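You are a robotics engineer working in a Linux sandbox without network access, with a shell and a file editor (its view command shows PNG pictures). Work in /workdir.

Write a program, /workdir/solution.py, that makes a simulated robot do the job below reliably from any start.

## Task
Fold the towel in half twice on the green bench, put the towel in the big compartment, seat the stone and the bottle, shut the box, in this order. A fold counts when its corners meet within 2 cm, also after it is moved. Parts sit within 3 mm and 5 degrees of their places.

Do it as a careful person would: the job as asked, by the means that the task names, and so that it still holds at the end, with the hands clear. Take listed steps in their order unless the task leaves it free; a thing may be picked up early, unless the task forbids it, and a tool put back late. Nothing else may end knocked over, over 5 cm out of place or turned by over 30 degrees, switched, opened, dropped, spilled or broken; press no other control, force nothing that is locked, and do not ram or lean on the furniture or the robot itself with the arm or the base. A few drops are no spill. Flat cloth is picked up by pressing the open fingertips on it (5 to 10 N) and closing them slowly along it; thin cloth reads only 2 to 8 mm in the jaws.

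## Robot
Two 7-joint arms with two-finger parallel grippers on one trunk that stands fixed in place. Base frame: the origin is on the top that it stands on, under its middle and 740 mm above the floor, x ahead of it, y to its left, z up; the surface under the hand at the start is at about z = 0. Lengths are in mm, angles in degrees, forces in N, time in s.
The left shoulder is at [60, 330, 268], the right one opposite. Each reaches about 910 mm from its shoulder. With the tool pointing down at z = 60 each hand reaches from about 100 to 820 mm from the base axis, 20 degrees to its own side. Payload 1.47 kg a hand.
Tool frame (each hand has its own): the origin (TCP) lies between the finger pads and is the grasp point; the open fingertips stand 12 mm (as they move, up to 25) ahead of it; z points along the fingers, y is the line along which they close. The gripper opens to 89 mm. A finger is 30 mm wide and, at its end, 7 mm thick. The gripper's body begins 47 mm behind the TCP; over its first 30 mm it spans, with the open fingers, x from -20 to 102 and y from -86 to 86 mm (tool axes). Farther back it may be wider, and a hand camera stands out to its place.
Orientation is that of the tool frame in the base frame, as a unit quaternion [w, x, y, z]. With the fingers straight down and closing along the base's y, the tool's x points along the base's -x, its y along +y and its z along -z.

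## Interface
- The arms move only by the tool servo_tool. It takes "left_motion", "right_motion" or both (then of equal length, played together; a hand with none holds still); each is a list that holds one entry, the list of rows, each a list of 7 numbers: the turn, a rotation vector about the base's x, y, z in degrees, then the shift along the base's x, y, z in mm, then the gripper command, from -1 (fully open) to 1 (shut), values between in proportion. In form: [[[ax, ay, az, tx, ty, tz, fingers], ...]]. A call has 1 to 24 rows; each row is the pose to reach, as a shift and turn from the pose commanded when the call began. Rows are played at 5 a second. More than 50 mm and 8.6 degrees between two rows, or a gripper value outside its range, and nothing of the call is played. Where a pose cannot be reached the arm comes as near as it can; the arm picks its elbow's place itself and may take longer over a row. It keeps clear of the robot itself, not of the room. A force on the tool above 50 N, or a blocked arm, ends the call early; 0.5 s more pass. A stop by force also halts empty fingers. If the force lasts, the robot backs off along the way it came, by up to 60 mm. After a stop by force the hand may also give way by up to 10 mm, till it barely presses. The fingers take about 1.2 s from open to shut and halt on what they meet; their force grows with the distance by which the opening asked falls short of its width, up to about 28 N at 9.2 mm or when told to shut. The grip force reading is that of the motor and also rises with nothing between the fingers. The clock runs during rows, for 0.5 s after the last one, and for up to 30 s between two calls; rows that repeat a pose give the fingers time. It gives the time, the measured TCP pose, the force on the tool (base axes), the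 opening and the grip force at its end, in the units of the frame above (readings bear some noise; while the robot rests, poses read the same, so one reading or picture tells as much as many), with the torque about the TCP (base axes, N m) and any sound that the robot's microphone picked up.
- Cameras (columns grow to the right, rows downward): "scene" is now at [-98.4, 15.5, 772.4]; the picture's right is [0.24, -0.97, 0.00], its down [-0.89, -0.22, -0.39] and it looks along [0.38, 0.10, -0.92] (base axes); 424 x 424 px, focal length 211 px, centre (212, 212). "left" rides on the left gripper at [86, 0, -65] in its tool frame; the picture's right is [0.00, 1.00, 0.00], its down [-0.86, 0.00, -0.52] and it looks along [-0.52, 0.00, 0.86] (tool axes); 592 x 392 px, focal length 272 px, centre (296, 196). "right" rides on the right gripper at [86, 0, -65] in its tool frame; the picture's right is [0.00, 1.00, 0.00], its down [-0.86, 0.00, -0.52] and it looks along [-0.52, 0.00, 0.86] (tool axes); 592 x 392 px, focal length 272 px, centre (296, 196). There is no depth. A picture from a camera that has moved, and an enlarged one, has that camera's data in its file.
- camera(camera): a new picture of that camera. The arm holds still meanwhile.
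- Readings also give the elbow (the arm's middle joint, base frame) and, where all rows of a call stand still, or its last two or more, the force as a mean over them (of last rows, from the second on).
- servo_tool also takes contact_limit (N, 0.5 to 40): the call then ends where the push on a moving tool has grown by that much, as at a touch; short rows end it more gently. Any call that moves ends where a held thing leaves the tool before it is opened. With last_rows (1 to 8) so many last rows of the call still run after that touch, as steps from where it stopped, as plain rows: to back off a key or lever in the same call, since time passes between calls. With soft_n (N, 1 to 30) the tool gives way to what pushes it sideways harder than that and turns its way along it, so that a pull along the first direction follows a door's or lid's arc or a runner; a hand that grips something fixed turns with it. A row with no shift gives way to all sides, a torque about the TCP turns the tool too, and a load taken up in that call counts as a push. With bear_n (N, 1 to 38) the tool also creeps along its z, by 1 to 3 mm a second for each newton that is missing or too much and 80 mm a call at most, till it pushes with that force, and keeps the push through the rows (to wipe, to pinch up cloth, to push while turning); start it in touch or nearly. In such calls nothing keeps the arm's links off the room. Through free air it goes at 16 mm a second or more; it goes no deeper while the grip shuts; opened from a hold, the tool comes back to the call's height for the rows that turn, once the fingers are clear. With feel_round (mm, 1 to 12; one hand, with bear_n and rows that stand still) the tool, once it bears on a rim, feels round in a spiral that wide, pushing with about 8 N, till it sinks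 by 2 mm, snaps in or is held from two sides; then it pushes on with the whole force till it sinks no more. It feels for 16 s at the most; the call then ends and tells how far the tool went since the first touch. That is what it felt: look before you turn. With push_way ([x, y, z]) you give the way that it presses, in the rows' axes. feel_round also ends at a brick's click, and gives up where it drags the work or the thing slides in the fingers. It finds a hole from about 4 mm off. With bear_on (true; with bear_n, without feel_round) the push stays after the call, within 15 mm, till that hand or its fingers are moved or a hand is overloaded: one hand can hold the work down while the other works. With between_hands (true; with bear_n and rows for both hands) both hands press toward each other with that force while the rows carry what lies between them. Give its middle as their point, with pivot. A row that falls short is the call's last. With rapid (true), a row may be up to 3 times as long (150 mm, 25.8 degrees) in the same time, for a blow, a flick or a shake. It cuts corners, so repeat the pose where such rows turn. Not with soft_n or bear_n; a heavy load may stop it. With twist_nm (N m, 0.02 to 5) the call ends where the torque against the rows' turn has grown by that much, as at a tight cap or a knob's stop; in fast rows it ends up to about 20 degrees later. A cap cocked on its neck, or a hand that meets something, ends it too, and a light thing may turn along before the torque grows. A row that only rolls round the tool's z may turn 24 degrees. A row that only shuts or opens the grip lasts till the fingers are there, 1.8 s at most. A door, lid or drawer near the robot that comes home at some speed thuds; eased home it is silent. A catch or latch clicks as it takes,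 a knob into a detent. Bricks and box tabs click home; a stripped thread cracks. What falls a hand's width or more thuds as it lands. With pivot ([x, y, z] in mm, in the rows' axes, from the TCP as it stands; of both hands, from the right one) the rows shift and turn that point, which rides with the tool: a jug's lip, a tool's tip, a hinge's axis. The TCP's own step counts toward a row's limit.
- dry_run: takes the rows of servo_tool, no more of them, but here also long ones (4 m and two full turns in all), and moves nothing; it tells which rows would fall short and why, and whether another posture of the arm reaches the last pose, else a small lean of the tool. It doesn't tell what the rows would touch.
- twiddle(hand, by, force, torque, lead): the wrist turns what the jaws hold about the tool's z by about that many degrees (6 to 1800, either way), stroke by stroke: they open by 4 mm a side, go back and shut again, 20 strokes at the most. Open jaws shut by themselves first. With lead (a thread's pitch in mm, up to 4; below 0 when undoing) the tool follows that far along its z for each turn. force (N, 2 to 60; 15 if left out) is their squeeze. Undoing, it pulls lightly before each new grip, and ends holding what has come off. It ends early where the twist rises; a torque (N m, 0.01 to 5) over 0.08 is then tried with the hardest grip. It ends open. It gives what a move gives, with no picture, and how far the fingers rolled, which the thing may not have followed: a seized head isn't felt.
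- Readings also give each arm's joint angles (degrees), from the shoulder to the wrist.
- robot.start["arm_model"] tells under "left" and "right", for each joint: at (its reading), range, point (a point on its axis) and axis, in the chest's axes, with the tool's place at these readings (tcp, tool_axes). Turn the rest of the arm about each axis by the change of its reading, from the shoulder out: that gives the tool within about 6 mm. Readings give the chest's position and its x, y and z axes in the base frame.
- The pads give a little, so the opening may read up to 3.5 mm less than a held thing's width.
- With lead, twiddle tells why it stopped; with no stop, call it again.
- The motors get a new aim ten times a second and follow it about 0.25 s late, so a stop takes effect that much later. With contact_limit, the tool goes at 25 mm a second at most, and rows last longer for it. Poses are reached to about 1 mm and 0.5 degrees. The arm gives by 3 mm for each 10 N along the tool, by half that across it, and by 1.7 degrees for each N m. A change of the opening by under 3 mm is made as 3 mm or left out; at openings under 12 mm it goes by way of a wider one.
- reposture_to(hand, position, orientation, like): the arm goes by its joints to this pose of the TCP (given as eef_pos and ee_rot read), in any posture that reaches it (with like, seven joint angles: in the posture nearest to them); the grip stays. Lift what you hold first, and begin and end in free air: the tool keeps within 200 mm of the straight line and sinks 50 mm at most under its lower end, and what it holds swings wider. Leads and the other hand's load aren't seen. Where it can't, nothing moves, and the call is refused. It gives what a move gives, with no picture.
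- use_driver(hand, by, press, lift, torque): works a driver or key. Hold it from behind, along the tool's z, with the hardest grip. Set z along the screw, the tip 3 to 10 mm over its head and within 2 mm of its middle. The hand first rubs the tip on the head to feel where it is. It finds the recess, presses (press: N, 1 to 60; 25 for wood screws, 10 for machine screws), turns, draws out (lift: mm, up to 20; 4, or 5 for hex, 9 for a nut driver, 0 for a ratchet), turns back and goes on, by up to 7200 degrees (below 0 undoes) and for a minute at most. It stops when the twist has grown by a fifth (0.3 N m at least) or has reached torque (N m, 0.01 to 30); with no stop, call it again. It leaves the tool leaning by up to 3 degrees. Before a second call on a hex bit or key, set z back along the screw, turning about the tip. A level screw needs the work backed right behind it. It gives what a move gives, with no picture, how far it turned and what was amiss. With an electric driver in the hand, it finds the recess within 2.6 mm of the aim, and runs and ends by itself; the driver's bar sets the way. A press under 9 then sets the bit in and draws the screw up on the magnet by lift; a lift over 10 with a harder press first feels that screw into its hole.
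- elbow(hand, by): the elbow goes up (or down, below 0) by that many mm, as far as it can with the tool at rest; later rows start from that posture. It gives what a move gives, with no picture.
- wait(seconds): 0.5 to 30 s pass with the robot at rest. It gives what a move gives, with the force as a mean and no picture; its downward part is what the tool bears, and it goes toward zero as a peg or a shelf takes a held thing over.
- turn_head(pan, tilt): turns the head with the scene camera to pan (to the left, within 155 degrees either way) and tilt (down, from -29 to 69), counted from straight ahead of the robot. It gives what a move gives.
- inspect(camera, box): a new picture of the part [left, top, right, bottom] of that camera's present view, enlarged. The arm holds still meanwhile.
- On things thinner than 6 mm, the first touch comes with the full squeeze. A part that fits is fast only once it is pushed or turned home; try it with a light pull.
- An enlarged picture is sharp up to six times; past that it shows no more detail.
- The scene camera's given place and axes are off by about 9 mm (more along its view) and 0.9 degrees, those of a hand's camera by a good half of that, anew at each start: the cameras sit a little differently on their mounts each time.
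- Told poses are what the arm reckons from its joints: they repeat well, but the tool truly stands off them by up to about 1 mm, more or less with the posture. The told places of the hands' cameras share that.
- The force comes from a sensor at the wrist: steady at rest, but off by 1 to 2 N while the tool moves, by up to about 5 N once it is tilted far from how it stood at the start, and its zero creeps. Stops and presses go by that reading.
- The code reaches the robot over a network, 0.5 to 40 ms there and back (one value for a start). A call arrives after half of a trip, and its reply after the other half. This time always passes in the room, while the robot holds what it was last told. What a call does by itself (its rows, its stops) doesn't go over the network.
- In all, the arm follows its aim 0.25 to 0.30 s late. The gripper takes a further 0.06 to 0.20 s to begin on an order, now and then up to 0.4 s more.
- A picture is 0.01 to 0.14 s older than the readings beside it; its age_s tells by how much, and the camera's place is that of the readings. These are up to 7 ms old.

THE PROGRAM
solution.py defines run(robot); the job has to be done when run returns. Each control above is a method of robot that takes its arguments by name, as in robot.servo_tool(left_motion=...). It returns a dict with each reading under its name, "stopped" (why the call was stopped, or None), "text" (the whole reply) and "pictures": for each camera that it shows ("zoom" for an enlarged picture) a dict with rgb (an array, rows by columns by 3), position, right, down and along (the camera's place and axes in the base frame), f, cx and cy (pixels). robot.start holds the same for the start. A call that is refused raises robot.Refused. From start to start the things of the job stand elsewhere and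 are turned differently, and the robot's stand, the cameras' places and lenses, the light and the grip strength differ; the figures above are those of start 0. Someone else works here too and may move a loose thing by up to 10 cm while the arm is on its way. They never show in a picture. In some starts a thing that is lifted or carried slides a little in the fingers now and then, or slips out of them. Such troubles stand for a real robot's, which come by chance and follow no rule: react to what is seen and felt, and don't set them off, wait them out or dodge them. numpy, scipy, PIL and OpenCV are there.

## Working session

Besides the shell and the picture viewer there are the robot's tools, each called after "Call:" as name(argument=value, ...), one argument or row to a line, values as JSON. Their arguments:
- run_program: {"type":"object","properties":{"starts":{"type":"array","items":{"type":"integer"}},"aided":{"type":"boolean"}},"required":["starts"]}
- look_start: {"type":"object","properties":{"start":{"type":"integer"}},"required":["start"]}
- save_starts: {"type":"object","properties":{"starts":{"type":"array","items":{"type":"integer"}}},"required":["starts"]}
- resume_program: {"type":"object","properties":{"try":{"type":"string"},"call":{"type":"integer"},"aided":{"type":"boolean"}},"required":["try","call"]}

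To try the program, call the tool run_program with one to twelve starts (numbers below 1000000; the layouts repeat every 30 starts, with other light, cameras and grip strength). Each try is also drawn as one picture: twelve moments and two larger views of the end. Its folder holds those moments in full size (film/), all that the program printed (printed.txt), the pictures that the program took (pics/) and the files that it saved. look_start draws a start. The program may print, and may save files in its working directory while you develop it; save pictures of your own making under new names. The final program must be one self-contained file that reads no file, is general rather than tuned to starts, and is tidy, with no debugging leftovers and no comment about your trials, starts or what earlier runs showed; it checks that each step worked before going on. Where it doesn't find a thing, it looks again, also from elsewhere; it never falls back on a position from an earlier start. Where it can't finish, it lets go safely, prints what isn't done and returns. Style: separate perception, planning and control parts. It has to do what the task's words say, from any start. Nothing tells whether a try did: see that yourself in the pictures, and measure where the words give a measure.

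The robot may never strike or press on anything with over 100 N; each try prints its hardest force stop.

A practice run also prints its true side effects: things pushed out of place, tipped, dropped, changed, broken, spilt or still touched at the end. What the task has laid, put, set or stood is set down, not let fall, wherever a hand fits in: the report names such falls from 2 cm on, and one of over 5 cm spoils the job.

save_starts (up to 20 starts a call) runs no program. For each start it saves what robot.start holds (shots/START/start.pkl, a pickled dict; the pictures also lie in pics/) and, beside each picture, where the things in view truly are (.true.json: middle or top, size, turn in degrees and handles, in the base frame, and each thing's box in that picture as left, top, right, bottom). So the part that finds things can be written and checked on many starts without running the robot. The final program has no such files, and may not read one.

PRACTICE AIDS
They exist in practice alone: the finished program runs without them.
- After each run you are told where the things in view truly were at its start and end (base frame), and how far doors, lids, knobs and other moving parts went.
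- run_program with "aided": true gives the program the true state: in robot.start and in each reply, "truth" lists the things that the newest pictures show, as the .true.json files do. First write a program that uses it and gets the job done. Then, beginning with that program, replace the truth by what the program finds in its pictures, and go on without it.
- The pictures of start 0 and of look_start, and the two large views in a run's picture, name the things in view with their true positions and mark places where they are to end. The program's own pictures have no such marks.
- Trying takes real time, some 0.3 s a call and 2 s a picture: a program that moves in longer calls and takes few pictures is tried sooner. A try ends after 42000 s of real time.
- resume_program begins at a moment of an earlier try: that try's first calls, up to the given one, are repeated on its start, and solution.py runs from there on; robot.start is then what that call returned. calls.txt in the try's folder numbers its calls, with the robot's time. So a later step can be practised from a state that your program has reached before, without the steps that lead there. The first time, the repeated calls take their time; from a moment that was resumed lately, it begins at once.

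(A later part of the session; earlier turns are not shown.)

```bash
        return 1 if sum(self.offsets) >= 0 else -1

    @property
    def way(self):
        """(along, height) of the jaws at the station."""
        if self.kind == "spread":
            return (self.length, 360.0 - 0.3 * self.span), (self.length - 215.0, 115.0), (0.0, 7.0)
        if self.kind == "halve":
            return (-25.0, 285.0), (215.0, 115.0), (110.0, 85.0), (31.0, 7.0)
        if self.kind == "flip":
            angles = np.linspace(0, np.pi, 21)
            return tuple(zip(34 + (self.length - 76) * (1 - np.cos(angles)) / 2, 8 + 105 * np.sin(angles) ** 1.4))
        return (55.0, 280.0), (65.0, 200.0), (20.0, 150.0), (-40.0, 80.0), (-60.0, 16.0)

    @property
    def sheet(self):
        """The part of the bench that the cloth sweeps, in the station's frame."""
        first, last = (-25.0, self.length - 10) if self.kind == "spread" else (-25.0, 185.0)
        return Rect(np.array([(first + last) / 2, 0.0]), 0.0, (last - first, self.width))

    @property
    def stances(self):
        """The ways to put the hands on the bites, which are listed from left to right."""
        if not self.span:
            return [(Jaw(hand, side),) for hand in HANDS for side in (1, -1)]
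        lean = float(np.interp(self.span, (LEAST_SPAN, 180), (24, 0)))
        ways = [(1, lean / 2, -1, lean / 2), (1, 0.0, -1, max(lean, 16.0)), (1, max(lean, 16.0), -1, 0.0)]
        ways += [(side, 0.0, side, 0.0) for side in (1, -1) if self.span > 180]
        return [(Jaw(hands[0], *way[:2]), Jaw(hands[1], *way[2:])) for hands in (HANDS, HANDS[::-1]) for way in ways]

    def state(self, station, along, height):
        return np.array([(*placed(station, along, offset), height, 0.0) for offset in self.offsets])

    def middle(self, station):
        """Where the middle of the towel comes to lie."""
        if self.kind == "flip":
            return placed(station, 0.75 * self.length, *self.offsets)[:2]
        return placed(station, 0.0 if self.kind == "stow" else self.sheet.centre[0])[:2]

    def tips(self, station):
        """Frames at which the towel's free corners come to lie, facing into the cloth."""
        if self.kind == "spread":
            return [placed(station, self.length + 30 - 0.3 * self.span, 0.75 * end * self.span, -135 * end) for end in (1, -1)]
        if self.kind == "halve":
            return [placed(station, 0.0, end * HALF_SIDE, -45 * end) for end in (1, -1)]
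        return [placed(station, self.length, 0.0, 135 * self.side) if self.kind == "flip" else placed(station, -102.0)]

    def next_holds(self, frames):
        """The holds that the towel may offer once this stroke has laid it at these stations."""
        if self.kind == "halve":
            return [flipping_hold(placed(frames, 0.0, end * HALF_SIDE, -90 * end), end) for end in (1, -1)]
        if self.kind != "spread":
            return [stowing_hold(*self.tips(frames))] if self.kind == "flip" else []
        if not self.span:
            return [Hold(spreading(LEAST_SPAN, end), [placed(placed(frames, 230, end * 40, -110 * end), 0, across) for across in (44, -44)])
                    for end in (1, -1)]
        edges = [placed(frames, self.length - 50, 0.0, 180), placed(frames, 130, self.side * (self.width / 2 - BITE_DEPTH), -90 * self.side)]
        return [Hold(HALVE, [placed(edge, 0.0, offset) for offset in HALVE.offsets]) for edge in edges]


@dataclass
class Hold:
    """The frames of the bites for a stroke, a cost for how little it promises and, for a flip, its station."""
    stroke: Stroke
    bites: list
    cost: float = 0.0
    station: np.ndarray = None

    def moved(self, origin, goals):
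        return replace(self, bites=[moved(bite, origin, goals) for bite in self.bites],
                       station=None if self.station is None else moved(self.station, origin, goals))


def spreading(span, end, length=325.0):
    """The stroke that lays the towel out from jaws `span` apart, with a corner by the left (end 1) or the right one."""
    width = min(TOWEL_SIDE, span + 150.0)
    outer = min(width / 2 - CORNER_ROOM, span) if span < FULL_SPAN else span / 2
    return Stroke("spread", tuple(sorted({end * outer, end * (outer - span)}, reverse=True)), width, length)


HALVE = Stroke("halve", (FULL_SPAN / 2, -FULL_SPAN / 2), TOWEL_SIDE)
STOW, SHIFT = Stroke("stow", (0.0,), HALF_SIDE), Stroke("shift", (0.0,), TOWEL_SIDE)


def flipping_hold(station, side, length=TOWEL_SIDE):
    """`station` faces from one pair of tips of the halved towel to the other, with the cloth on its left (side 1) or right."""
    offset = side * HALF_SIDE / 2
    return Hold(Stroke("flip", (offset,), HALF_SIDE, length), [placed(station, BITE_DEPTH, offset)], station=station)


def stowing_hold(tips):
    """`tips` faces from the four tips of the folded towel to its middle."""
    return Hold(STOW, [placed(tips, 21.0)])


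def unfolding_holds(towel, likely_tips):
    """The holds that bring a rumpled towel nearer to hanging flat from both ends of one edge. A stroke costs about 40."""
    def bite(index):
        return placed(np.r_[towel.at(index), towel.inward(index)], BITE_DEPTH)

    def pair(first, second):
        left, right = bite(min(first, second)), bite(max(first, second))
        facing = heading(left_of(right[:2] - left[:2]))
        return [np.r_[frame[:2], facing + np.clip(wrap(frame[2] - facing), -35, 35)] for frame in (left, right)]

    def thick(*indices):
        return sum(1 - towel.thinness(bite(index)) * towel.free.take(index, mode="wrap") for index in indices)

    def doubt(corner):
        thin = max(towel.thinness(placed(np.r_[corner.point, corner.inward], depth)) for depth in (26.0, 45.0))
        expected = any(norm(corner.point - tips[:2]) < 80 for tips in likely_tips)
        return (1 - np.sqrt(corner.merit) * (0.15 + 0.85 * thin)) * (0.7 if expected else 1.0)

    corners, room = sorted(towel.corners, key=doubt)[:5], int(CORNER_ROOM)
    holds = [Hold(spreading(0.0, 1), [bite(index)], 125 + 25 * thick(index)) for index in range(0, len(towel.outline), 30)]
    holds += [Hold(spreading(0.0, 1), [np.r_[point, facing]], 190.0) for point in towel.prism.lattice(40)
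              if towel.depth_inside(point) > 25 for facing in (0, 45, 90, 135)]
    for corner, way in itertools.product(corners, (1, -1)):
        first, run = corner.index + way * room, towel.smooth_run(corner.index, way)
        holds.append(Hold(spreading(0.0, 1), [bite(first)], 100 + 25 * (doubt(corner) + thick(first))))
        for span in SPANS:
            steps = [step for step in range(int(span), int(span) + 60, 4) if span <= norm((bite(first + way * step) - bite(first))[:2]) < span + 25]
            for second in [first + way * step for step in steps[:1] + steps[1:][-1:]]:
                beyond = np.clip(abs(second - corner.index) + 20 - run, 0, 60)
                cost = 72 - 0.16 * span + 12 * doubt(corner) + 32 * thick(first, second) + 0.2 * beyond
                holds.append(Hold(spreading(span, way), pair(first, second), cost))
    for start, end in itertools.permutations(corners, 2):
        chord, arc = end.point - start.point, (end.index - start.index) % len(towel.outline)
        skews = np.abs(wrap(np.array([start.inward - 45, end.inward - 135]) - heading(chord)))
        if 200 < norm(chord) < TOWEL_SIDE + 12 and arc < 400 and skews.max() < 35:
            indices = start.index + room, start.index + arc - room
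            cost = 30 * (doubt(start) + doubt(end)) + 18 * thick(*indices) + 0.1 * (TOWEL_SIDE - norm(chord)) + 0.2 * skews.sum()
            holds.append(Hold(HALVE, pair(*indices), cost))
    return holds


def folded_holds(towel, stroke, station):
    """The next holds on a towel that a stroke has folded at a station; none if its outline is not that of the fold."""
    middle = np.r_[towel.prism.centre, station[2] + wrap(towel.prism.yaw - station[2], 90.0)]
    size = np.ptp(np.percentile(towel.seen_from(middle), (8, 92), axis=0), axis=0)
    excess = size - (HALF_SIDE, stroke.width)
    note("folded?", excess, towel.area / size.prod())
    if (excess > 22).any() or (excess < -22).any() or not 0.9 < towel.area / size.prod() < 1.06:
        return []
    if stroke.kind == "flip":
        return [stowing_hold(towel.square_corner(placed(middle, size[0] / 2, -stroke.side * size[1] / 2, 135 * stroke.side)))]
    tips = {end: towel.square_corner(placed(middle, -size[0] / 2, end * size[1] / 2, -45 * end))[:2] for end in (1, -1)}
    holds = [flipping_hold(np.r_[tips[end], heading(tips[-end] - tips[end])], end, norm(tips[1] - tips[-1])) for end in tips]
    return [replace(hold, bites=[placed(bite, towel.edge_ahead(bite, 15.0) + BITE_DEPTH) for bite in hold.bites]) for hold in holds]


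def arm_margin(hand, joints, room, opening):
    """How far a working arm is from its limits and from the room."""
    tool = arm_chain(hand, joints)[2]
    prisms = [prism for prism in (*room.prisms.values(), *FEET[:2], *FEET[4:]) if (tool.point[..., 2] < prism.height + 100).any()]
    points = gripper_points(opening)
    return np.min([3 * (joint_slack(joints) - 3), reach_slack(joints), room_gap(hand, joints, room.walls) - 13,
                   3 * things_gap(tool, points, prisms), things_gap(tool, points, FEET[2:4]) - 21,
                   2 * np.nan_to_num(80 - np.abs(joints[..., 4]))], axis=0)


def pair_margin(joints):
    """How far the working arms are from each other, or the one from the resting other."""
    gap = arms_gap({**{hand: resting_posture(hand) for hand in HANDS}, **joints})
    return 5 * (gap - 4) if len(joints) == 2 else 2 * (gap - 33)


def poise(stance, frames, height, tilts, room, opening=3.0):
    """Tilts each jaw at its frames so as to give its arm most room. Returns the states, the margins and the windings.

    A winding counts the full turns by which a wrist differs from its jaw's facing; it cannot change on the way.
    """
    frames = np.array(frames)
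    states = np.concatenate([frames, np.broadcast_to([height, 0.0], frames.shape[:2] + (2,))], -1)
    joints, margins = np.full(frames.shape[:2] + (7,), np.nan), np.full(frames.shape[:2], -99.0)
    for (index, jaw), tilt in itertools.product(enumerate(stance), tilts):
        tight = np.flatnonzero((margins[index] < 25) & (margins[:index] > 0).all(0))
        trial = upright_posture(jaw.hand, jaw.pose(np.c_[states[index, tight, :4], np.full(len(tight), tilt)], opening))
        tight, trial = tight[np.isfinite(trial[:, 0])], trial[np.isfinite(trial[:, 0])]
        margin = arm_margin(jaw.hand, trial, room, opening)
        better = margin > margins[index, tight] + 4
        states[index, tight[better], 4] = tilt
        joints[index, tight[better]], margins[index, tight[better]] = trial[better], margin[better]
    margin = np.minimum(margins.min(0), pair_margin({jaw.hand: postures for jaw, postures in zip(stance, joints)}))
    return states, margin, windings(stance, states, joints)


def windings(stance, states, joints):
    turns = [(posture[..., 0] - posture[..., 6] - state[..., 2] + 90 * jaw.side) / 360
             for jaw, state, posture in zip(stance, states, joints)]
    return np.nan_to_num(np.round(turns)).astype(int)


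def tightness(margin):
    """The cost of working with so little room."""
    return np.where(margin > 0, 100 / (np.clip(margin, 0, 40) + 4), np.inf)


def widened(state, span):
    """The same state with the jaws that far apart."""
    middle = state[:, :2].mean(0)
    return np.c_[middle + span / 2 * unit(state[:, :2] - middle), state[:, 2:]]


def glide(states, step):
    """Closely spaced states of the jaws through the given ones; two jaws turn about their middle."""
    rows = []
    for start, goal in zip(states, states[1:]):
        turned = (goal - start)[:, 2].mean()
        middles = start[:, :2].mean(0), goal[:, :2].mean(0)
        spokes = start[:, :2] - middles[0], (goal[:, :2] - middles[1]) @ turn(2, turned)[:2, :2]
        length = norm((goal - start)[:, [0, 1, 3]].mean(0)) + abs(np.radians(turned)) * norm(spokes).max() + norm(spokes[1] - spokes[0]).max()
        for part in np.linspace(0, 1, int(max(length / step, norm((goal - start)[:, [2, 4]]).max() / 7)) + 2)[1:]:
            state = start + (goal - start) * part
            state[:, :2] = state[:, :2].mean(0) + (spokes[0] + (spokes[1] - spokes[0]) * part) @ turn(2, -turned * part)[:2, :2]
            rows.append(state)
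    return np.array(rows)


def way_margin(stance, joints, states, room, opening=3.0):
    """The least margin of the arms as they follow the jaws through these states."""
    rows = glide(states, 45.0)
    postures = {jaw.hand: follow(jaw.hand, joints[jaw.hand], jaw.pose(rows[:, index], opening)) for index, jaw in enumerate(stance)}
    return min([pair_margin(postures).min()] + [arm_margin(hand, postures[hand], room, opening).min() for hand in postures])


def postures_at(stance, state):
    return {jaw.hand: upright_posture(jaw.hand, jaw.pose(own)) for jaw, own in zip(stance, state)}


@dataclass
class Course:
    """A planned stroke: the jaws' states from the bite till they hang at the station, and from there till they let go."""
    stroke: Stroke
    stance: tuple
    station: np.ndarray
    carry: list
    lay: list
    cost: float

    def sweeps(self, towel, points):
        """How far points lie from the part of the bench that the towel and the jaws pass over."""
        spots = [towel.outline]
        spots += [jaw.pose(state).outward(gripper_points(56.0))[:36, :2] for jaw, state in zip(self.stance, self.carry[0])]
        if self.stroke is SHIFT:
            spots += [moved(at_height(point, 0.0), self.carry[0][0, :3], glide(self.carry + self.lay, 40.0)[:, 0, :3])[:, :2]
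                      for point in towel.outline[::20]]
        elif self.stroke.kind in ("spread", "halve"):
            spots += [self.carry[-2][:, :2].mean(0) + 0.3 * self.stroke.width * direction(np.arange(0, 360, 45)),
                      np.array([placed(self.station, *corner)[:2] for corner in self.stroke.sheet.corners()])]
        hull = cv2.convexHull(np.concatenate(spots).astype(np.float32))[:, 0]
        normals = -left_of(unit(np.roll(hull, -1, 0) - hull))
        return (points @ normals.T - (hull * normals).sum(1)).max(-1)


class StrokePlanner:
    """Finds for a hold the hands and the station from which the later strokes can be made too."""

    SHIFTING, IN_THE_WAY = 16.0, {"stone": 5.0, "bottle": 5.0, "lid": 8.0}

    def __init__(self, room, box):
        room = room.without("towel", *SEATS)
        self.box, self.room = box, room.with_open_box()
        self.grid = Grid(room.bench.centre, np.ptp(room.bench.corners(), axis=0) / 2 + 60, 8.0)
        self.clearance = room.clearance(self.grid.points)
        self.frames, self.stations = {}, {}

    @staticmethod
    def _sheets(stroke, frames):
        return np.stack([placed(frames, *point)[..., :2] for point in stroke.sheet.lattice(50)], -2)

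    def _free_frames(self, stroke):
        """The stations at which the cloth has room, how much, and the cost of the strokes that would follow."""
        if stroke is STOW:
            centre = self.box.pose.outward(at_height(COMPARTMENT.centre, 0.0))
            return np.array([(*centre[:2], self.box.yaw + turned) for turned in range(45, 360, 90)]), np.full(4, 99.0), np.zeros(4)
        frames = np.array(list(itertools.product(range(0, 680, 22), range(-506, 507, 22), range(0, 360, 15))), float)
        middles = placed(frames, stroke.sheet.centre[0])[:, :2]
        frames = frames[np.max([norm(middles - SHOULDER[hand][:2]) for hand in HANDS], axis=0) < 760]
        margins = self.grid.read(self.clearance, self._sheets(stroke, frames), -99.0).min(1)
        free = np.flatnonzero(margins > 0)
        free = free[np.linspace(0, len(free) - 1, min(len(free), 2500)).astype(int)]
        onward = np.array([self._costs(hold) for hold in stroke.next_holds(frames[free])])
        onward = np.minimum(onward - onward.min(initial=999.0), 2 * self.SHIFTING)
        return frames[free], margins[free], onward.min(0) if stroke is HALVE else onward.mean(0)

    def _workable(self, stroke, stance):
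        """The stations at which a stance can make a stroke, their costs and the hands' difference in winding."""
        if stroke not in self.frames:
            self.frames[stroke] = self._free_frames(stroke)
        if (stroke, stance) not in self.stations:
            (frames, margins, onward), first = self.frames[stroke], None
            for key in stroke.way[::-1]:
                _, margin, winding = self._poise_at(stroke, stance, frames, key)
                first = winding if first is None else first
                keep = (margin > 0) & (winding == first).all(0)
                frames, margins, onward, first = frames[keep], np.minimum(margins, margin)[keep], onward[keep], first[:, keep]
            self.stations[stroke, stance] = frames, tightness(margins) + onward, first[0] - first[-1]
        return self.stations[stroke, stance]

    def _poise_at(self, stroke, stance, frames, key):
        along, height = key
        tilts, opening = (TILTS, 3.0) if height > 50 else (TILTS[:3 if stroke.kind == "spread" else 1], 30.0)
        return poise(stance, [placed(frames, along, offset) for offset in stroke.offsets], height, tilts, self.room, opening)

    def _passing(self, stance, keys):
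        """What it costs a hand to pass one (frames, height, opening) after another."""
        _, margins, turns = zip(*(poise(stance, [frames], height, TILTS[:1], self.room, opening) for frames, height, opening in keys))
        return tightness(np.min(margins, axis=0) * (np.ptp(turns, axis=0)[0] == 0))

    def _taking(self, hold, stance):
        """For holds with arrays of frames: the jaws' first states, and what it costs a stance to make the stroke."""
        stroke = hold.stroke
        bitten, margin, winding = poise(stance, hold.bites, 0.0, TILTS[:1], self.room, BITES[stroke.kind].first + 6)
        if stroke.kind == "flip":
            keys = (BITE_DEPTH, 0.0, 60.0), (*stroke.way[10], 3.0), (stroke.length - 35, 0.0, FULL_OPENING)
            return [bitten], self._passing(stance, [(placed(hold.station, along, *stroke.offsets), *rest) for along, *rest in keys])
        inward, height = stroke.way[0][1] * np.array((0.3, 0.95) if stroke is STOW else (0.12, 0.6))
        lifted, good = bitten.copy(), margin > 0
        ahead = inward * np.mean([direction(frames[good, 2]) for frames in hold.bites], axis=0)
        lifted[:, good], high, high_winding = poise(stance, [frames[good] + at_height(ahead, 0.0) for frames in hold.bites], height, TILTS, self.room)
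        margin[good] = np.where((high_winding == winding[:, good]).all(0), np.minimum(margin[good], high), 0.0)
        _, costs, twists = self._workable(stroke, stance)
        laying = np.array([costs[twists == twist].min(initial=np.inf) for twist in (0, 1, 2, -2, -1)])[(winding[0] - winding[-1]).clip(-2, 2)]
        return [bitten, lifted], tightness(margin) + sum(jaw.lean ** 2 for jaw in stance) / 80 + laying

    def _costs(self, hold):
        """For holds with arrays of frames: the cost of the stroke in the best stance, and after a flip that of stowing."""
        costs = np.min([self._taking(hold, stance)[1] for stance in hold.stroke.stances], axis=0)
        if hold.stroke.kind == "flip":
            costs += np.minimum(self._costs(*hold.stroke.next_holds(hold.station)), 3 * self.SHIFTING)
        return costs

    def onward(self, stroke, stance, carry, joints, span, loose):
        """The best course for jaws that start from these postures, pass the states `carry` and then keep a span, or None."""
        frames, costs, twists = self._workable(stroke, stance)
        winding, sheets = windings(stance, carry[0], [joints[jaw.hand] for jaw in stance]), self._sheets(stroke, frames)
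        costs = np.where(twists == winding[0] - winding[-1], costs + norm(frames[:, :2] - carry[0][0, :2]) / 150, np.inf)
        for name, prism in loose.items():
            costs += self.IN_THE_WAY[name] * (prism.distance(sheets).min(-1, initial=999) < BERTH[name])
        for _ in range(12):
            if not np.isfinite(costs).any():
                break
            best = costs.argmin()
            keys = [self._poise_at(stroke, stance, frames[best:best + 1], key) for key in stroke.way]
            unwind = 360.0 * (keys[0][2][0, 0] - winding[0])
            lay = [widened(states[:, 0] + [0, 0, unwind, 0, 0], span) for states, _, _ in keys]
            middle = glide([carry[-1], lay[0]], 10.0)
            middle = middle[len(middle) // 2]
            middle[:, 3] = lay[0][:, 3]
            for pull in (0.0, 0.3, 0.6):
                via = middle + np.r_[pull * ((420.0, 0.0) - middle[:, :2].mean(0)), 0, 0, 0]
                if way_margin(stance, joints, [*carry, via, *lay], self.room) > 0:
                    return Course(stroke, stance, frames[best] + [0, 0, unwind], [*carry, via, lay[0]], lay[1:], costs[best])
            costs[(norm(frames[:, :2] - frames[best, :2]) < 40) & (np.abs(wrap(frames[:, 2] - frames[best, 2])) < 20)] = np.inf
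        return None

    def _course(self, hold, stance, carry, loose):
        joints = postures_at(stance, carry[0])
        if hold.stroke.kind != "flip":
            return self.onward(hold.stroke, stance, carry, joints, hold.stroke.span, loose)
        states = carry + [hold.stroke.state(hold.station, *key) for key in hold.stroke.way]
        if way_margin(stance, joints, states[::3], self.room) > 0:
            return Course(hold.stroke, stance, hold.station, states[:17], states[17:], 0.0)
        return None

    def _shifts(self, hold, towel):
        """Courses that slide the towel to where a hold can be taken with room to spare."""
        middle = np.mean(hold.bites, axis=0)
        start = placed(middle, 45.0, 0.0, 90.0) if hold.stroke.kind in ("spread", "halve") else np.r_[towel.prism.centre, middle[2]]
        steps = np.array(list(itertools.product(range(-360, 361, 30), range(-360, 361, 30), range(-180, 181, 18))), float)
        rim = at_height(towel.outline[::30], 0.0)
        first, midway, last = (-np.min([self.grid.read(self.clearance, moved(point, start, start + part * steps), -99.0) for point in rim], axis=0)
                               for part in (0.0, 0.5, 1.0))
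        allowed = 30.0 if hold.stroke.kind in ("spread", "halve") else -5.0
        keep = (midway < np.maximum(1.5 * allowed, first + 5)) & (last < allowed)
        steps, costs = steps[keep], (norm(steps[:, :2]) / 40 + np.abs(steps[:, 2]) / 12 + 0.2 * (midway.clip(0) + (last + 10).clip(0)))[keep]
        for slip in ((0, 0, 0), (18, 18, 12), (-18, -18, 12), (18, -18, -12), (-18, 18, -12)):
            costs = costs + self._costs(hold.moved(start, start + steps + slip)).clip(max=90.0 if any(slip) else np.inf) / 5
            keep = np.argsort(costs)[:min(np.isfinite(costs).sum(), 600)]
            steps, costs = steps[keep], costs[keep]
        for stance, turned in itertools.product(SHIFT.stances, (0.0, 45.0, -45.0)) if len(steps) else ():
            totals = costs + abs(turned) / 10 + self._passing(stance, [(start + part * steps + [0, 0, turned], 0.0, FULL_OPENING) for part in (0, 0.5, 1)])
            states = [np.r_[start + part * steps[totals.argmin()] + [0, 0, turned], 0.0, 0.0][None] for part in (0, 1)]
            if np.isfinite(totals.min()) and way_margin(stance, postures_at(stance, states[0]), states, self.room, FULL_OPENING) > 0:
                yield Course(SHIFT, stance, states[1][0, :3], states[:1], states[1:], hold.cost + totals.min())

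    def courses(self, holds, towel, loose, shifts_made):
        """Courses for these holds or towards them, the most promising first. `loose` has the things that can be put aside."""
        options = []
        for stroke in {hold.stroke for hold in holds}:
            group = [hold for hold in holds if hold.stroke == stroke]
            joined = Hold(stroke, list(np.swapaxes([hold.bites for hold in group], 0, 1)), station=np.array([hold.station for hold in group]))
            takings = [self._taking(joined, stance) for stance in stroke.stances]
            later = np.nan_to_num(self._costs(joined)) - np.nan_to_num(np.min([costs for _, costs in takings], axis=0))
            for stance, (carry, costs) in zip(stroke.stances, takings):
                options += [(group[index].cost + costs[index] + later[index], group[index], stance, [states[:, index] for states in carry])
                            for index in np.flatnonzero(np.isfinite(costs))]
        shifting = self.SHIFTING * (1 + shifts_made)
        options += [(hold.cost + shifting + 15, hold, None, None) for hold in sorted(holds, key=lambda hold: hold.cost)[:4]]
        while options:
            options.sort(key=lambda option: -option[0])
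            cost, hold, stance, carry = options.pop()
            if hold is None:
                yield carry
            elif stance is None:
                options += [(course.cost + shifting, None, None, course) for course in self._shifts(hold, towel)]
            elif course := self._course(hold, stance, carry, loose):
                yield replace(course, cost=cost)


def plan_approach(course, room):
    """Postures just over the bites, as (hand, joints) in the order in which the hands can go there, or None."""
    over, opening = course.carry[0] + [0, 0, 0, 85.0, 0], BITES[course.stroke.kind].first
    span = norm(over[0, :2] - over[-1, :2])
    for apart, order in itertools.product((0, 50, 100, 160), itertools.permutations(range(len(over)))):
        postures, approach = {hand: resting_posture(hand) for hand in HANDS}, []
        for index in order:
            hand, state = course.stance[index].hand, widened(over, span + apart * len(approach))[index]
            joints = upright_posture(hand, course.stance[index].pose(state))
            refused = any(arm == hand and np.abs(joints - posture).max() < 2 for arm, posture in room.refused)
            if refused or arm_margin(hand, joints, room, opening) <= 0 or arms_gap({**postures, hand: joints}) < 33 or not find_route(
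                    hand, postures[hand], joints, lambda trial: posture_gap(hand, trial, room, postures[other(hand)], opening), room):
                break
            postures[hand] = joints
            approach.append((hand, joints))
        else:
            return approach
    return None


def plan_parking(thing, course, towel, room):
    """A carry that takes a thing out of a course's way, and as far as can be out of the reach that the hands share."""
    def cost_of(points):
        shared = np.max([norm(points - SHOULDER[hand][:2]) for hand in HANDS], axis=0).min(1)
        return 0.3 * (850 - shared).clip(0) + 3 * (BERTH[thing.name] + 25 - course.sweeps(towel, points).min(1)).clip(0)

    carries = (plan_carry(thing, goals, costs, room) for goals, costs in free_poses(thing, room, cost_of))
    return next((carry for carry in carries if carry), None)
E
cat dev/p1.py
```

```text
from views import *
from fake import room_of
from maps2 import base,P
import time
def draw_course(im,c,col):
    cv2.polylines(im,[P(np.array([placed(c.station,*p)[:2] for p in c.stroke.sheet.corners()]))],True,col,1) if c.stroke.kind!='stow' else 0
    for j,a,b in zip(c.stance,c.carry[0],c.lay[-1]): cv2.circle(im,P(b[:2]),2,col,-1 if j.hand=='left' else 1)
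def name(c): return f"{c.stroke.kind}:{c.cost:.0f} "+','.join(f'{j.hand[0]}{j.side:+d}/{j.lean:.0f}' for j in c.stance)
if __name__=='__main__':
  ims=[]
  for s in map(int,sys.argv[1:]):
    room,th=room_of(s); im=base(s,room); t=things_of(s)['towel']; t0=time.time()
    pl=StrokePlanner(room,th['box']); pl.mind(room); C=np.array(t['centre'][:2])
    holds=[Hold(spreading(LEAST_SPAN,e),[placed(np.r_[C,a],-65,o) for o in (44,-44)]) for a in range(0,360,45) for e in (1,-1)]
    out=[]
    for col in ((255,0,0),(0,0,255),(200,0,200),(0,0,0)):
        c=next(pl.courses(holds),None)
        if c is None: out.append('NONE'); break
        out.append(name(c)+f' ({time.time()-t0:.0f}s)'); draw_course(im,c,col); holds=c.stroke.next_holds(c.station)
    print(s,' | '.join(out),flush=True); ims.append(im)
  save(ims,4)
```

```bash
cd /workdir && ls && wc -l src/*.py && cat src/a_head.py src/b_view.py
```

```text
dev
pics
runs
shots
solution.py
src
src_v1
src_v2
start0
   245 src/a_head.py
   103 src/b_view.py
   285 src/c_edges.py
   161 src/d_towel.py
   146 src/e_arm.py
    97 src/f_route.py
   142 src/g_parts.py
   514 src/g_strokes.py
   332 src/h_control.py
   191 src/i_parts.py
   225 src/j_folder.py
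  2441 total
"""Fold the towel twice, pack the cleaning kit and shut its box.

Lengths are in mm and angles in degrees, in the robot's base frame, unless a name says otherwise.
The file has four parts: perception (pictures to poses), planning (poses to motions),
control (motions to robot calls) and the job, which ties them together step by step.
"""
import contextlib
import copy
import itertools
import re
from dataclasses import dataclass, field, replace
from functools import cached_property

import cv2
import numpy as np
from scipy import ndimage
from scipy.optimize import least_squares
from scipy.spatial.transform import Rotation

HANDS = ("left", "right")
UP = np.array([0.0, 0.0, 1.0])
FULL_OPENING = 89.0


class Trouble(Exception):
    """A step did not work out; the caller may look again and retry."""


# ======================================================================================
# Geometry shared by all parts
# ======================================================================================

def other(hand):
    return HANDS[hand == "left"]


def unit(vector):
    vector = np.asarray(vector, float)
    return vector / np.maximum(np.linalg.norm(vector, axis=-1, keepdims=True), 1e-9)


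def norm(vector):
    return np.linalg.norm(vector, axis=-1)


def heading(vector):
    vector = np.asarray(vector, float)
    return np.degrees(np.arctan2(vector[..., 1], vector[..., 0]))


def direction(angle):
    angle = np.radians(angle)
    return np.stack([np.cos(angle), np.sin(angle)], -1)


def left_of(vector):
    vector = np.asarray(vector, float)
    return np.stack([-vector[..., 1], vector[..., 0]], -1)


def wrap(angle, period=360.0):
    return (angle + period / 2) % period - period / 2


def at_height(xy, z):
    xy = np.asarray(xy, float)[..., :2]
    return np.concatenate([xy, np.broadcast_to(z, xy.shape[:-1])[..., None]], -1)


def placed(frames, along, across=0.0, turned=0.0):
    """The frames that lie ahead of and to the left of the given ones. A frame on the bench is (x, y, facing)."""
    ahead = direction(frames[..., 2])
    return np.concatenate([frames[..., :2] + along * ahead + across * left_of(ahead), frames[..., 2:3] + turned], -1)


def turn(axis, angle):
    """Rotation matrices about the axis 0, 1 or 2, for one angle or an array of angles."""
    angle = np.radians(angle)
    i, j = (axis + 1) % 3, (axis + 2) % 3
    matrix = np.zeros(np.shape(angle) + (3, 3))
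    matrix[..., axis, axis] = 1.0
    matrix[..., i, i] = matrix[..., j, j] = np.cos(angle)
    matrix[..., j, i] = np.sin(angle)
    matrix[..., i, j] = -matrix[..., j, i]
    return matrix


def turn_vector(matrix):
    return Rotation.from_matrix(matrix).as_rotvec(degrees=True)


def turn_matrix(vector):
    return Rotation.from_rotvec(vector, degrees=True).as_matrix()


FINGERS_DOWN = np.diag([-1.0, 1.0, -1.0])


def tool_axes(yaw, pitch=0.0, roll=0.0):
    """Fingers down with the camera on the side opposite to `yaw`; a positive pitch leans the wrist that way too."""
    return turn(2, yaw) @ turn(0, roll) @ turn(1, pitch) @ FINGERS_DOWN


def tip_length(opening):
    """How far the fingertips stand ahead of the tool's origin; the fingers swing on links of 55 mm."""
    return np.sqrt(55.0 ** 2 - (opening / 2 - 9.0) ** 2) - 30.0


@dataclass
class Pose:
    point: np.ndarray
    axes: np.ndarray

    def shifted(self, shift):
        return Pose(self.point + shift, self.axes)

    def at(self, z):
        return Pose(at_height(self.point, z), self.axes)

    def outward(self, local):
        return self.point + np.asarray(local, float) @ self.axes.T

    def inward(self, points):
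        return (np.asarray(points, float) - self.point) @ self.axes

    def then(self, local):
        return Pose(self.point + (self.axes @ local.point[..., None])[..., 0], self.axes @ local.axes)

    def __getitem__(self, index):
        return Pose(self.point[index], self.axes[index])

    def inverse(self):
        return Pose(-self.point @ self.axes, self.axes.T)


@dataclass
class Rect:
    """An upright prism on the bench: a rectangle with its first side along `yaw`, grown all round by `rim`."""
    centre: np.ndarray
    yaw: float
    size: tuple
    height: float = 0.0
    rim: float = 0.0

    def outward(self, local):
        local = np.asarray(local, float)
        along = direction(self.yaw)
        return self.centre + local[..., :1] * along + local[..., 1:2] * left_of(along)

    def inward(self, points):
        along = direction(self.yaw)
        return (np.asarray(points, float)[..., :2] - self.centre) @ np.stack([along, left_of(along)], 1)

    def corners(self):
        return self.outward(np.array([[1, 1], [-1, 1], [-1, -1], [1, -1]]) * (np.array(self.size) / 2 + self.rim))

    def lattice(self, spacing):
        steps = [np.linspace(-side / 2, side / 2, int(side / spacing) + 2) for side in self.size]
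        return self.outward(np.stack(np.meshgrid(*steps), -1).reshape(-1, 2))

    def distance(self, points):
        """Signed distance from the outline, negative inside."""
        along, across = np.moveaxis(np.abs(self.inward(points)) - np.array(self.size) / 2, -1, 0)
        return np.sqrt(along.clip(0) ** 2 + across.clip(0) ** 2) + np.maximum(along, across).clip(max=0) - self.rim


def disc(centre, radius, height=0.0):
    return Rect(np.asarray(centre, float)[:2], 0.0, (0.0, 0.0), height, radius)


def bounding_rect(points, height=0.0):
    centre, size, yaw = cv2.minAreaRect(np.asarray(points, np.float32)[:, :2].copy())
    if size[0] < size[1]:
        size, yaw = size[::-1], yaw + 90
    return Rect(np.array(centre), yaw, size, height)


def cuboid(length, width, low, high):
    return np.array(list(itertools.product((-length / 2, length / 2), (-width / 2, width / 2), (low, high))))


def drum(radius, low, high):
    return np.concatenate([at_height(radius * direction(np.arange(0, 360, 15)), z) for z in (low, high)])


# ======================================================================================
# The things of the job and the fixed parts of the robot
# ======================================================================================

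BOTTLE_BODY, BOTTLE_CAP = drum(13.9, 0, 30.5), drum(6.9, 35, 44.3)
HULLS = {"box": cuboid(202, 264, 0, 62), "shut box": cuboid(202, 264, 0, 67), "lid": cuboid(202, 264, 6, 11),
         "stone": cuboid(75, 25, 0, 25), "bottle": np.r_[BOTTLE_BODY, BOTTLE_CAP]}
KNOB = drum(15, 11, 39)
BOX_WALL, BOX_FLOOR, INSERT_TOP = 7.0, 6.0, 20.0
COMPARTMENT = Rect(np.array([0.0, -31.0]), 0.0, (188.0, 188.0))
SEATS = {"stone": (37.6, 88.15, 8.0), "bottle": (-50.05, 89.9, 8.0), "lid": (0.0, 0.0, 56.0)}
POCKETS = {"stone": cuboid(76.6, 26.4, 12, 12) + SEATS["stone"], "bottle": drum(14.8, 12, 12) + SEATS["bottle"]}
TOWEL_SIDE = 300.0
SHOULDER = {"left": np.array([60.0, 330.0, 268.0]), "right": np.array([60.0, -330.0, 268.0])}
FEET = [disc((x, side * 330), radius, height) for x, radius, height in ((60, 63, 14), (60, 50, 268), (-15, 25, 60))
        for side in (1, -1)] + [disc((0, 0), 46, 100)]


@dataclass
class Thing:
    """A rigid thing; its pose is that of the middle of its underside."""
    name: str
    pose: Pose

    @property
    def upright(self):
        return self.pose.axes[2, 2] > 0.9

    @property
    def yaw(self):
        return float(heading(self.pose.axes[:, 0 if self.upright else 2]))

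    @property
    def prism(self):
        points = self.pose.outward(np.r_[HULLS[self.name], KNOB] if self.name == "lid" else HULLS[self.name])
        return bounding_rect(points, points[:, 2].max())

    @property
    def centre(self):
        return self.prism.centre

    @property
    def floor(self):
        """The height of what it rests on."""
        return self.pose.point[2] - (0.0 if self.upright else 14.0)

    @property
    def skin(self):
        """Points all over its top and its underside."""
        low = self.pose.outward(HULLS[self.name])[:, 2].min()
        return np.concatenate([at_height(self.prism.lattice(45), z) for z in (low, self.prism.height)])


def standing(xy, yaw, z=0.0):
    return Pose(at_height(xy, z), turn(2, yaw))


def lying(xy, yaw, z=0.0):
    """The pose of the bottle on its side, with its middle over `xy` and its cap towards `yaw`."""
    return Pose(at_height(xy - 22.5 * direction(yaw), z + 14.0), turn(2, yaw) @ turn(1, 90))


# ======================================================================================
# Perception: cameras and colours
# ======================================================================================

class View:
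    """One picture with its camera. `mount` corrects the told camera pose: a shift and a turn in its own axes."""

    def __init__(self, picture, mount, bench_tint=None):
        self.rgb = np.asarray(picture["rgb"], np.float32)
        self.linear = self.rgb ** 2 / 255
        self.greenness = self.linear[..., 1] - self.linear[..., 0]
        self.focal = float(picture["f"])
        self.middle = np.array([picture["cx"], picture["cy"]], float) - 0.5
        axes = np.array([picture["right"], picture["down"], picture["along"]], float).T
        self.told = Pose(np.array(picture["position"], float), Rotation.from_matrix(axes).as_matrix())
        self.pose = self.told.then(Pose(mount[:3], turn_matrix(mount[3:])))
        logs = np.log(cv2.GaussianBlur(self.rgb, (0, 0), 0.6) + 4.0)
        colours = np.stack([logs[..., 0] - logs[..., 1], logs[..., 1] - logs[..., 2], logs.mean(-1)], -1)
        self.bench_tint = self._bench_tint(colours, bench_tint)
        self.colours = colours - self.bench_tint

    @staticmethod
    def _bench_tint(colours, earlier):
        green = (colours[..., 0] < -0.15) & (colours[..., 1] > 0.08) & (colours[..., 1] < 0.45) & (colours[..., 2] > 3.5)
        if green.mean() > 0.03:
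            return np.median(colours[green], axis=0)
        return np.array([-0.28, 0.27, 4.6], np.float32) if earlier is None else earlier

    def mounted(self, mount):
        view = copy.copy(self)
        view.pose = self.told.then(Pose(mount[:3], turn_matrix(mount[3:])))
        return view

    def project(self, points):
        local = self.pose.inward(points)
        depth = np.where(local[..., 2:] > 1.0, local[..., 2:], 1e-3)
        return self.middle + self.focal * local[..., :2] / depth

    def rays(self, pixels):
        flat = (np.asarray(pixels, float) - self.middle) / self.focal
        return unit(np.concatenate([flat, np.ones(flat.shape[:-1] + (1,))], -1) @ self.pose.axes.T)

    def on_plane(self, pixels, z):
        rays = self.rays(pixels)
        return self.pose.point + rays * (z - self.pose.point[2]) / np.minimum(rays[..., 2:], -1e-3)

    def holds(self, pixels, border=1.0):
        size = np.array(self.rgb.shape[1::-1]) - 1
        return ((pixels >= border) & (pixels <= size - border)).all(-1)

    def sample(self, image, pixels, outside=0.0):
        pixels = np.clip(pixels, -1e4, 1e4).astype(np.float32)
        sheet = pixels.reshape(-1, pixels.shape[-2], 2)
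        values = cv2.remap(np.asarray(image, np.float32), sheet, None, cv2.INTER_LINEAR,
                           borderMode=cv2.BORDER_CONSTANT, borderValue=(outside,) * 3)
        return values.reshape(pixels.shape[:-1] + np.shape(image)[2:])

    def pixel_size(self, point):
        return self.pose.inward(point)[..., 2] / self.focal

    def material(self, name):
        """Mask of a material, told by its colour against that of the bench top."""
        red, yellow, light = np.moveaxis(self.colours, -1, 0)
        if name == "bench":
            return (red < 0.14) & (np.abs(yellow) < 0.2)
        if name == "towel":
            return (red > 0.42) & (yellow < -0.04 + 0.1 * (red - 0.9).clip(0)) & (light > -1.7)
        if name == "wood":
            return (red > 0.3) & (red < 0.62) & (yellow > -0.02) & (light > -1.0)
        if name == "stone":
            return (red > 0.58) & (yellow > 0.09) & (light > -1.2)
        if name == "dark":
            return (light < -0.75) & (red > 0.1) & (red < 0.7)
        if name == "finger":
            return ndimage.binary_opening((red > 0.1) & (red < 0.45) & (light < -0.3), iterations=3)
        if name == "grey":
            return (red > 0.14) & (red < 0.42) & (yellow < -0.1)
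        return (red > 0.14) & (red < 0.44) & (yellow < 0.03) & (light > -0.1)


class Grid:
    """Square cells on a level plane, for looking at the bench from straight above."""

    def __init__(self, centre, half_size, cell):
        self.cell = cell
        self.origin = np.asarray(centre, float)[:2] - half_size
        counts = np.ceil(2 * np.broadcast_to(half_size, 2) / cell).astype(int) + 1
        self.points = self.place(np.stack(np.meshgrid(np.arange(counts[0]), np.arange(counts[1])), -1))

    def place(self, cells):
        return self.origin + np.asarray(cells, float) * self.cell

    def cells(self, points):
        return (np.asarray(points, float)[..., :2] - self.origin) / self.cell

    def show(self, view, image, z, outside=0.0):
        return view.sample(image, view.project(at_height(self.points, z)), outside)

    def read(self, image, points, outside=0.0):
        cells = self.cells(points)
        return ndimage.map_coordinates(np.asarray(image, float), [cells[..., 1], cells[..., 0]], order=1, cval=outside)
```

```bash
cd /workdir && cat src/d_towel.py
```

```text
# ======================================================================================
# Perception: the towel
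# ======================================================================================

def blurred(image, width):
    return cv2.GaussianBlur(image, (0, 0), float(width))


def grain_of(view, point):
    """The fine pattern that a view shows on things as far away as `point`, with the same contrast all over."""
    pixel = view.pixel_size(point)
    shade = np.log(view.rgb @ np.float32([1.0, 0.6, 0.0]) + 8)
    grain = blurred(shade, 0.7 / pixel) - blurred(shade, 2.5 / pixel)
    return grain / np.sqrt(blurred(grain ** 2, 2.0 / pixel) + 1e-6)


class Relief:
    """The height of what lies on a part of the bench: that at which the grain of several views agrees."""

    LEVELS = np.arange(-6.0, 56.0)

    def __init__(self, views, grid):
        self.grid = grid
        grains = [grain_of(view, at_height(grid.points.mean((0, 1)), 0.0)) for view in views]
        shown = ([grid.show(view, grain, level) for view, grain in zip(views, grains)] for level in self.LEVELS)
        accord = np.array([np.mean([a * b for a, b in itertools.combinations(sheets, 2)], axis=0) for sheets in shown])
        bare = np.all([grid.show(view, view.material("bench"), 0.0) > 0.99 for view in views], axis=0)
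        near, wide = (np.array([blurred(sheet, width / grid.cell) for sheet in accord]) for width in (3.0, 7.0))
        smooth = ndimage.gaussian_filter1d(near + ndimage.maximum_filter1d(wide, 5, axis=0), 0.8, axis=0)
        peak = smooth[1:-1].argmax(0) + 1
        below, best, above = (np.take_along_axis(smooth, peak[None] + step, 0)[0] for step in (-1, 0, 1))
        heights = self.LEVELS[peak] + np.clip((above - below) / np.maximum(4 * best - 2 * below - 2 * above, 1e-6), -1, 1)
        self.heights = ndimage.median_filter(heights, 5) - self._ground(accord, ndimage.binary_erosion(bare, iterations=6))

    def _ground(self, accord, bare):
        """The plane on which the bare bench seems to lie."""
        offsets = self.grid.points - self.grid.points.mean((0, 1))
        terms, sectors = at_height(offsets / 300, 1.0), heading(offsets) // 30
        patches = [patch for patch in (bare & (sectors == sector) for sector in range(-6, 6)) if patch.sum() > 300]
        profiles = [accord[:13, patch].mean(1) for patch in patches]
        levels = [np.average(self.LEVELS[:13], weights=(profile - 0.6 * profile.max()).clip(1e-9)) for profile in profiles]
        rows = np.reshape([terms[patch].mean(0) for patch in patches], (-1, 3))
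        return terms @ least_squares(lambda plane: np.r_[rows @ plane - levels, 0.2 * plane], np.zeros(3), loss="soft_l1", f_scale=0.4).x

    def at(self, points):
        return self.grid.read(self.heights, points)


def crossing(first, second):
    """Where the straight lines through two runs of points meet."""
    (a, u), (b, v) = ((points.mean(0), np.linalg.svd(points - points.mean(0))[2][0]) for points in (first, second))
    return a + u * np.linalg.lstsq(np.stack([u, -v], 1), b - a, rcond=None)[0][0]


@dataclass
class Corner:
    """A corner of the towel's outline; `merit` is near 1 if it is shaped like one of the cloth's own, lying flat."""
    index: int
    point: np.ndarray
    inward: float
    merit: float


class Towel:
    """The towel as some views show it from above. Its outline runs anticlockwise with a point every millimetre."""

    def __init__(self, views, bench):
        self.views = views
        grid = Grid(bench.centre, np.ptp(bench.corners(), axis=0) / 2, 1.25)
        bare, cover = (np.any([grid.show(view, view.material(name), 1.5) > 0.5 for view in views], axis=0) for name in ("bench", "towel"))
        cover = ndimage.binary_opening(cover & ~bare & (bench.distance(grid.points) < -8), iterations=2)
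        contours = cv2.findContours(ndimage.binary_dilation(cover).astype(np.uint8), cv2.RETR_EXTERNAL, cv2.CHAIN_APPROX_NONE)[0]
        self.area = max(map(cv2.contourArea, contours), default=0.0) * grid.cell ** 2
        if self.area < 3000:
            raise Trouble("the towel is not in view")
        points = ndimage.gaussian_filter1d(grid.place(max(contours, key=cv2.contourArea)[::-1, 0]), 1.5, axis=0, mode="wrap")
        lengths = np.r_[0, np.cumsum(norm(np.diff(points, axis=0)))]
        self.outline = np.stack([np.interp(np.arange(0, lengths[-1]), lengths, values) for values in points.T], -1)
        self.prism = bounding_rect(self.outline, 50.0)
        self.free = grid.read(bare, self.outline - 4 * direction(self.inward(np.arange(len(self.outline)), 4))) > 0.5

    @cached_property
    def relief(self):
        low, high = self.outline.min(0), self.outline.max(0)
        return Relief(self.views[:3], Grid((low + high) / 2, (high - low) / 2 + 40, 1.1))

    def at(self, index):
        return self.outline[np.asarray(index, int) % len(self.outline)]

    def inward(self, index, reach=15):
        return heading(left_of(self.at(index + reach) - self.at(index - reach)))

    def depth_inside(self, point):
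        return cv2.pointPolygonTest(self.outline.astype(np.float32), tuple(map(float, point[:2])), True)

    def thinness(self, frame):
        """Near 1 if the cloth round a frame is a single layer on the bench."""
        patch = Rect(frame[:2], frame[2], (22.0, 26.0)).lattice(4)
        return 1 / (1 + (max(np.percentile(self.relief.at(patch), 60) - 2.5, 0.0) / 3.5) ** 2)

    def bend(self, index, reach):
        return wrap(self.inward(index + reach // 2 + 2, reach // 2) - self.inward(index - reach // 2 - 2, reach // 2))

    def straight_run(self, index, way):
        """How far the outline runs straight from a corner on, forwards (way 1) or backwards (-1)."""
        for length in range(20, 320, 5):
            points = self.at(index + way * np.arange(5, length))
            if np.abs((points - points[0]) @ left_of(unit(points[-1] - points[0]))).max() > 1.5 + length / 50:
                break
        return length - 5

    def smooth_run(self, index, way):
        """How far the outline runs from a corner on before it has a kink, as where an edge dives under a fold."""
        lengths = np.arange(25, 320)
        return int(lengths[(np.abs(self.bend(index + way * lengths, 10)) > 33) | (lengths == 319)][0])

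    @cached_property
    def corners(self):
        bends = self.bend(np.arange(len(self.outline)), 16)
        corners = []
        for index in np.flatnonzero((bends > 45) & (bends == ndimage.maximum_filter1d(bends, 31, mode="wrap"))):
            runs = [self.straight_run(index, way) for way in (-1, 1)]
            legs = [self.at(index + way * np.arange(5, min(run, 45))) for way, run in zip((-1, 1), runs)]
            point, ways = crossing(*legs), [unit(leg[-1] - leg[0]) for leg in legs]
            angle = np.degrees(np.arccos(ways[0] @ ways[1]))
            faults = [(angle - 90) / (14 if angle > 90 else 40), max(norm(point - self.at(index)) - 3, 0) / 6,
                      *(max(1 - run / 50, 0) for run in runs), 3 * (1 - self.free.take(index + np.arange(-30, 31), mode="wrap").mean())]
            corners.append(Corner(index, point, heading(sum(ways)), 1 / (1 + np.square(faults).sum())))
        return sorted(corners, key=lambda corner: -corner.merit)

    def corner_near(self, point, inward, reach):
        """The corner that lies near a point and opens about that way, or None."""
        return next((corner for corner in self.corners if corner.merit > 0.1
                     and norm(corner.point - point) < reach and abs(wrap(corner.inward - inward)) < 30), None)

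    def seen_from(self, frame):
        return Rect(frame[:2], frame[2], (0, 0)).inward(self.outline)

    def edge_ahead(self, frame, lane):
        """How far ahead of a frame the cloth begins, within `lane` to either side; negative if the frame lies on it."""
        ahead, aside = self.seen_from(frame).T
        facing = np.abs(wrap(self.inward(np.arange(len(ahead)), 6) - frame[2])) < 50
        chosen = self.free & facing & (np.abs(aside) < lane)
        if chosen.sum() < 8:
            raise Trouble("an edge of the towel is not where it should be")
        return np.median(ahead[chosen])

    def square_corner(self, guess):
        """The frame at which two edges would meet; like the `guess`, it faces into the cloth between them."""
        ahead = [self.edge_ahead(placed(placed(guess, 0.0, 0.0, 45 * side), 0.0, -40.0 * side), 25.0) for side in (1, -1)]
        return placed(guess, (ahead[0] + ahead[1]) / np.sqrt(2), (ahead[0] - ahead[1]) / np.sqrt(2))

    def is_seen_by(self, view):
        """Whether a later view still shows the outline where it was."""
        shift = 8 * direction(self.inward(np.arange(len(self.outline))))
        inner, outer = (view.project(at_height(self.outline + side * shift, 1.5)) for side in (1, -1))
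        towel, bench = view.material("towel"), view.material("bench")
        right, wrong = view.sample(towel, inner) * view.sample(bench, outer), view.sample(bench, inner)
        return right @ self.free + 10 > 0.7 * wrong @ self.free
```

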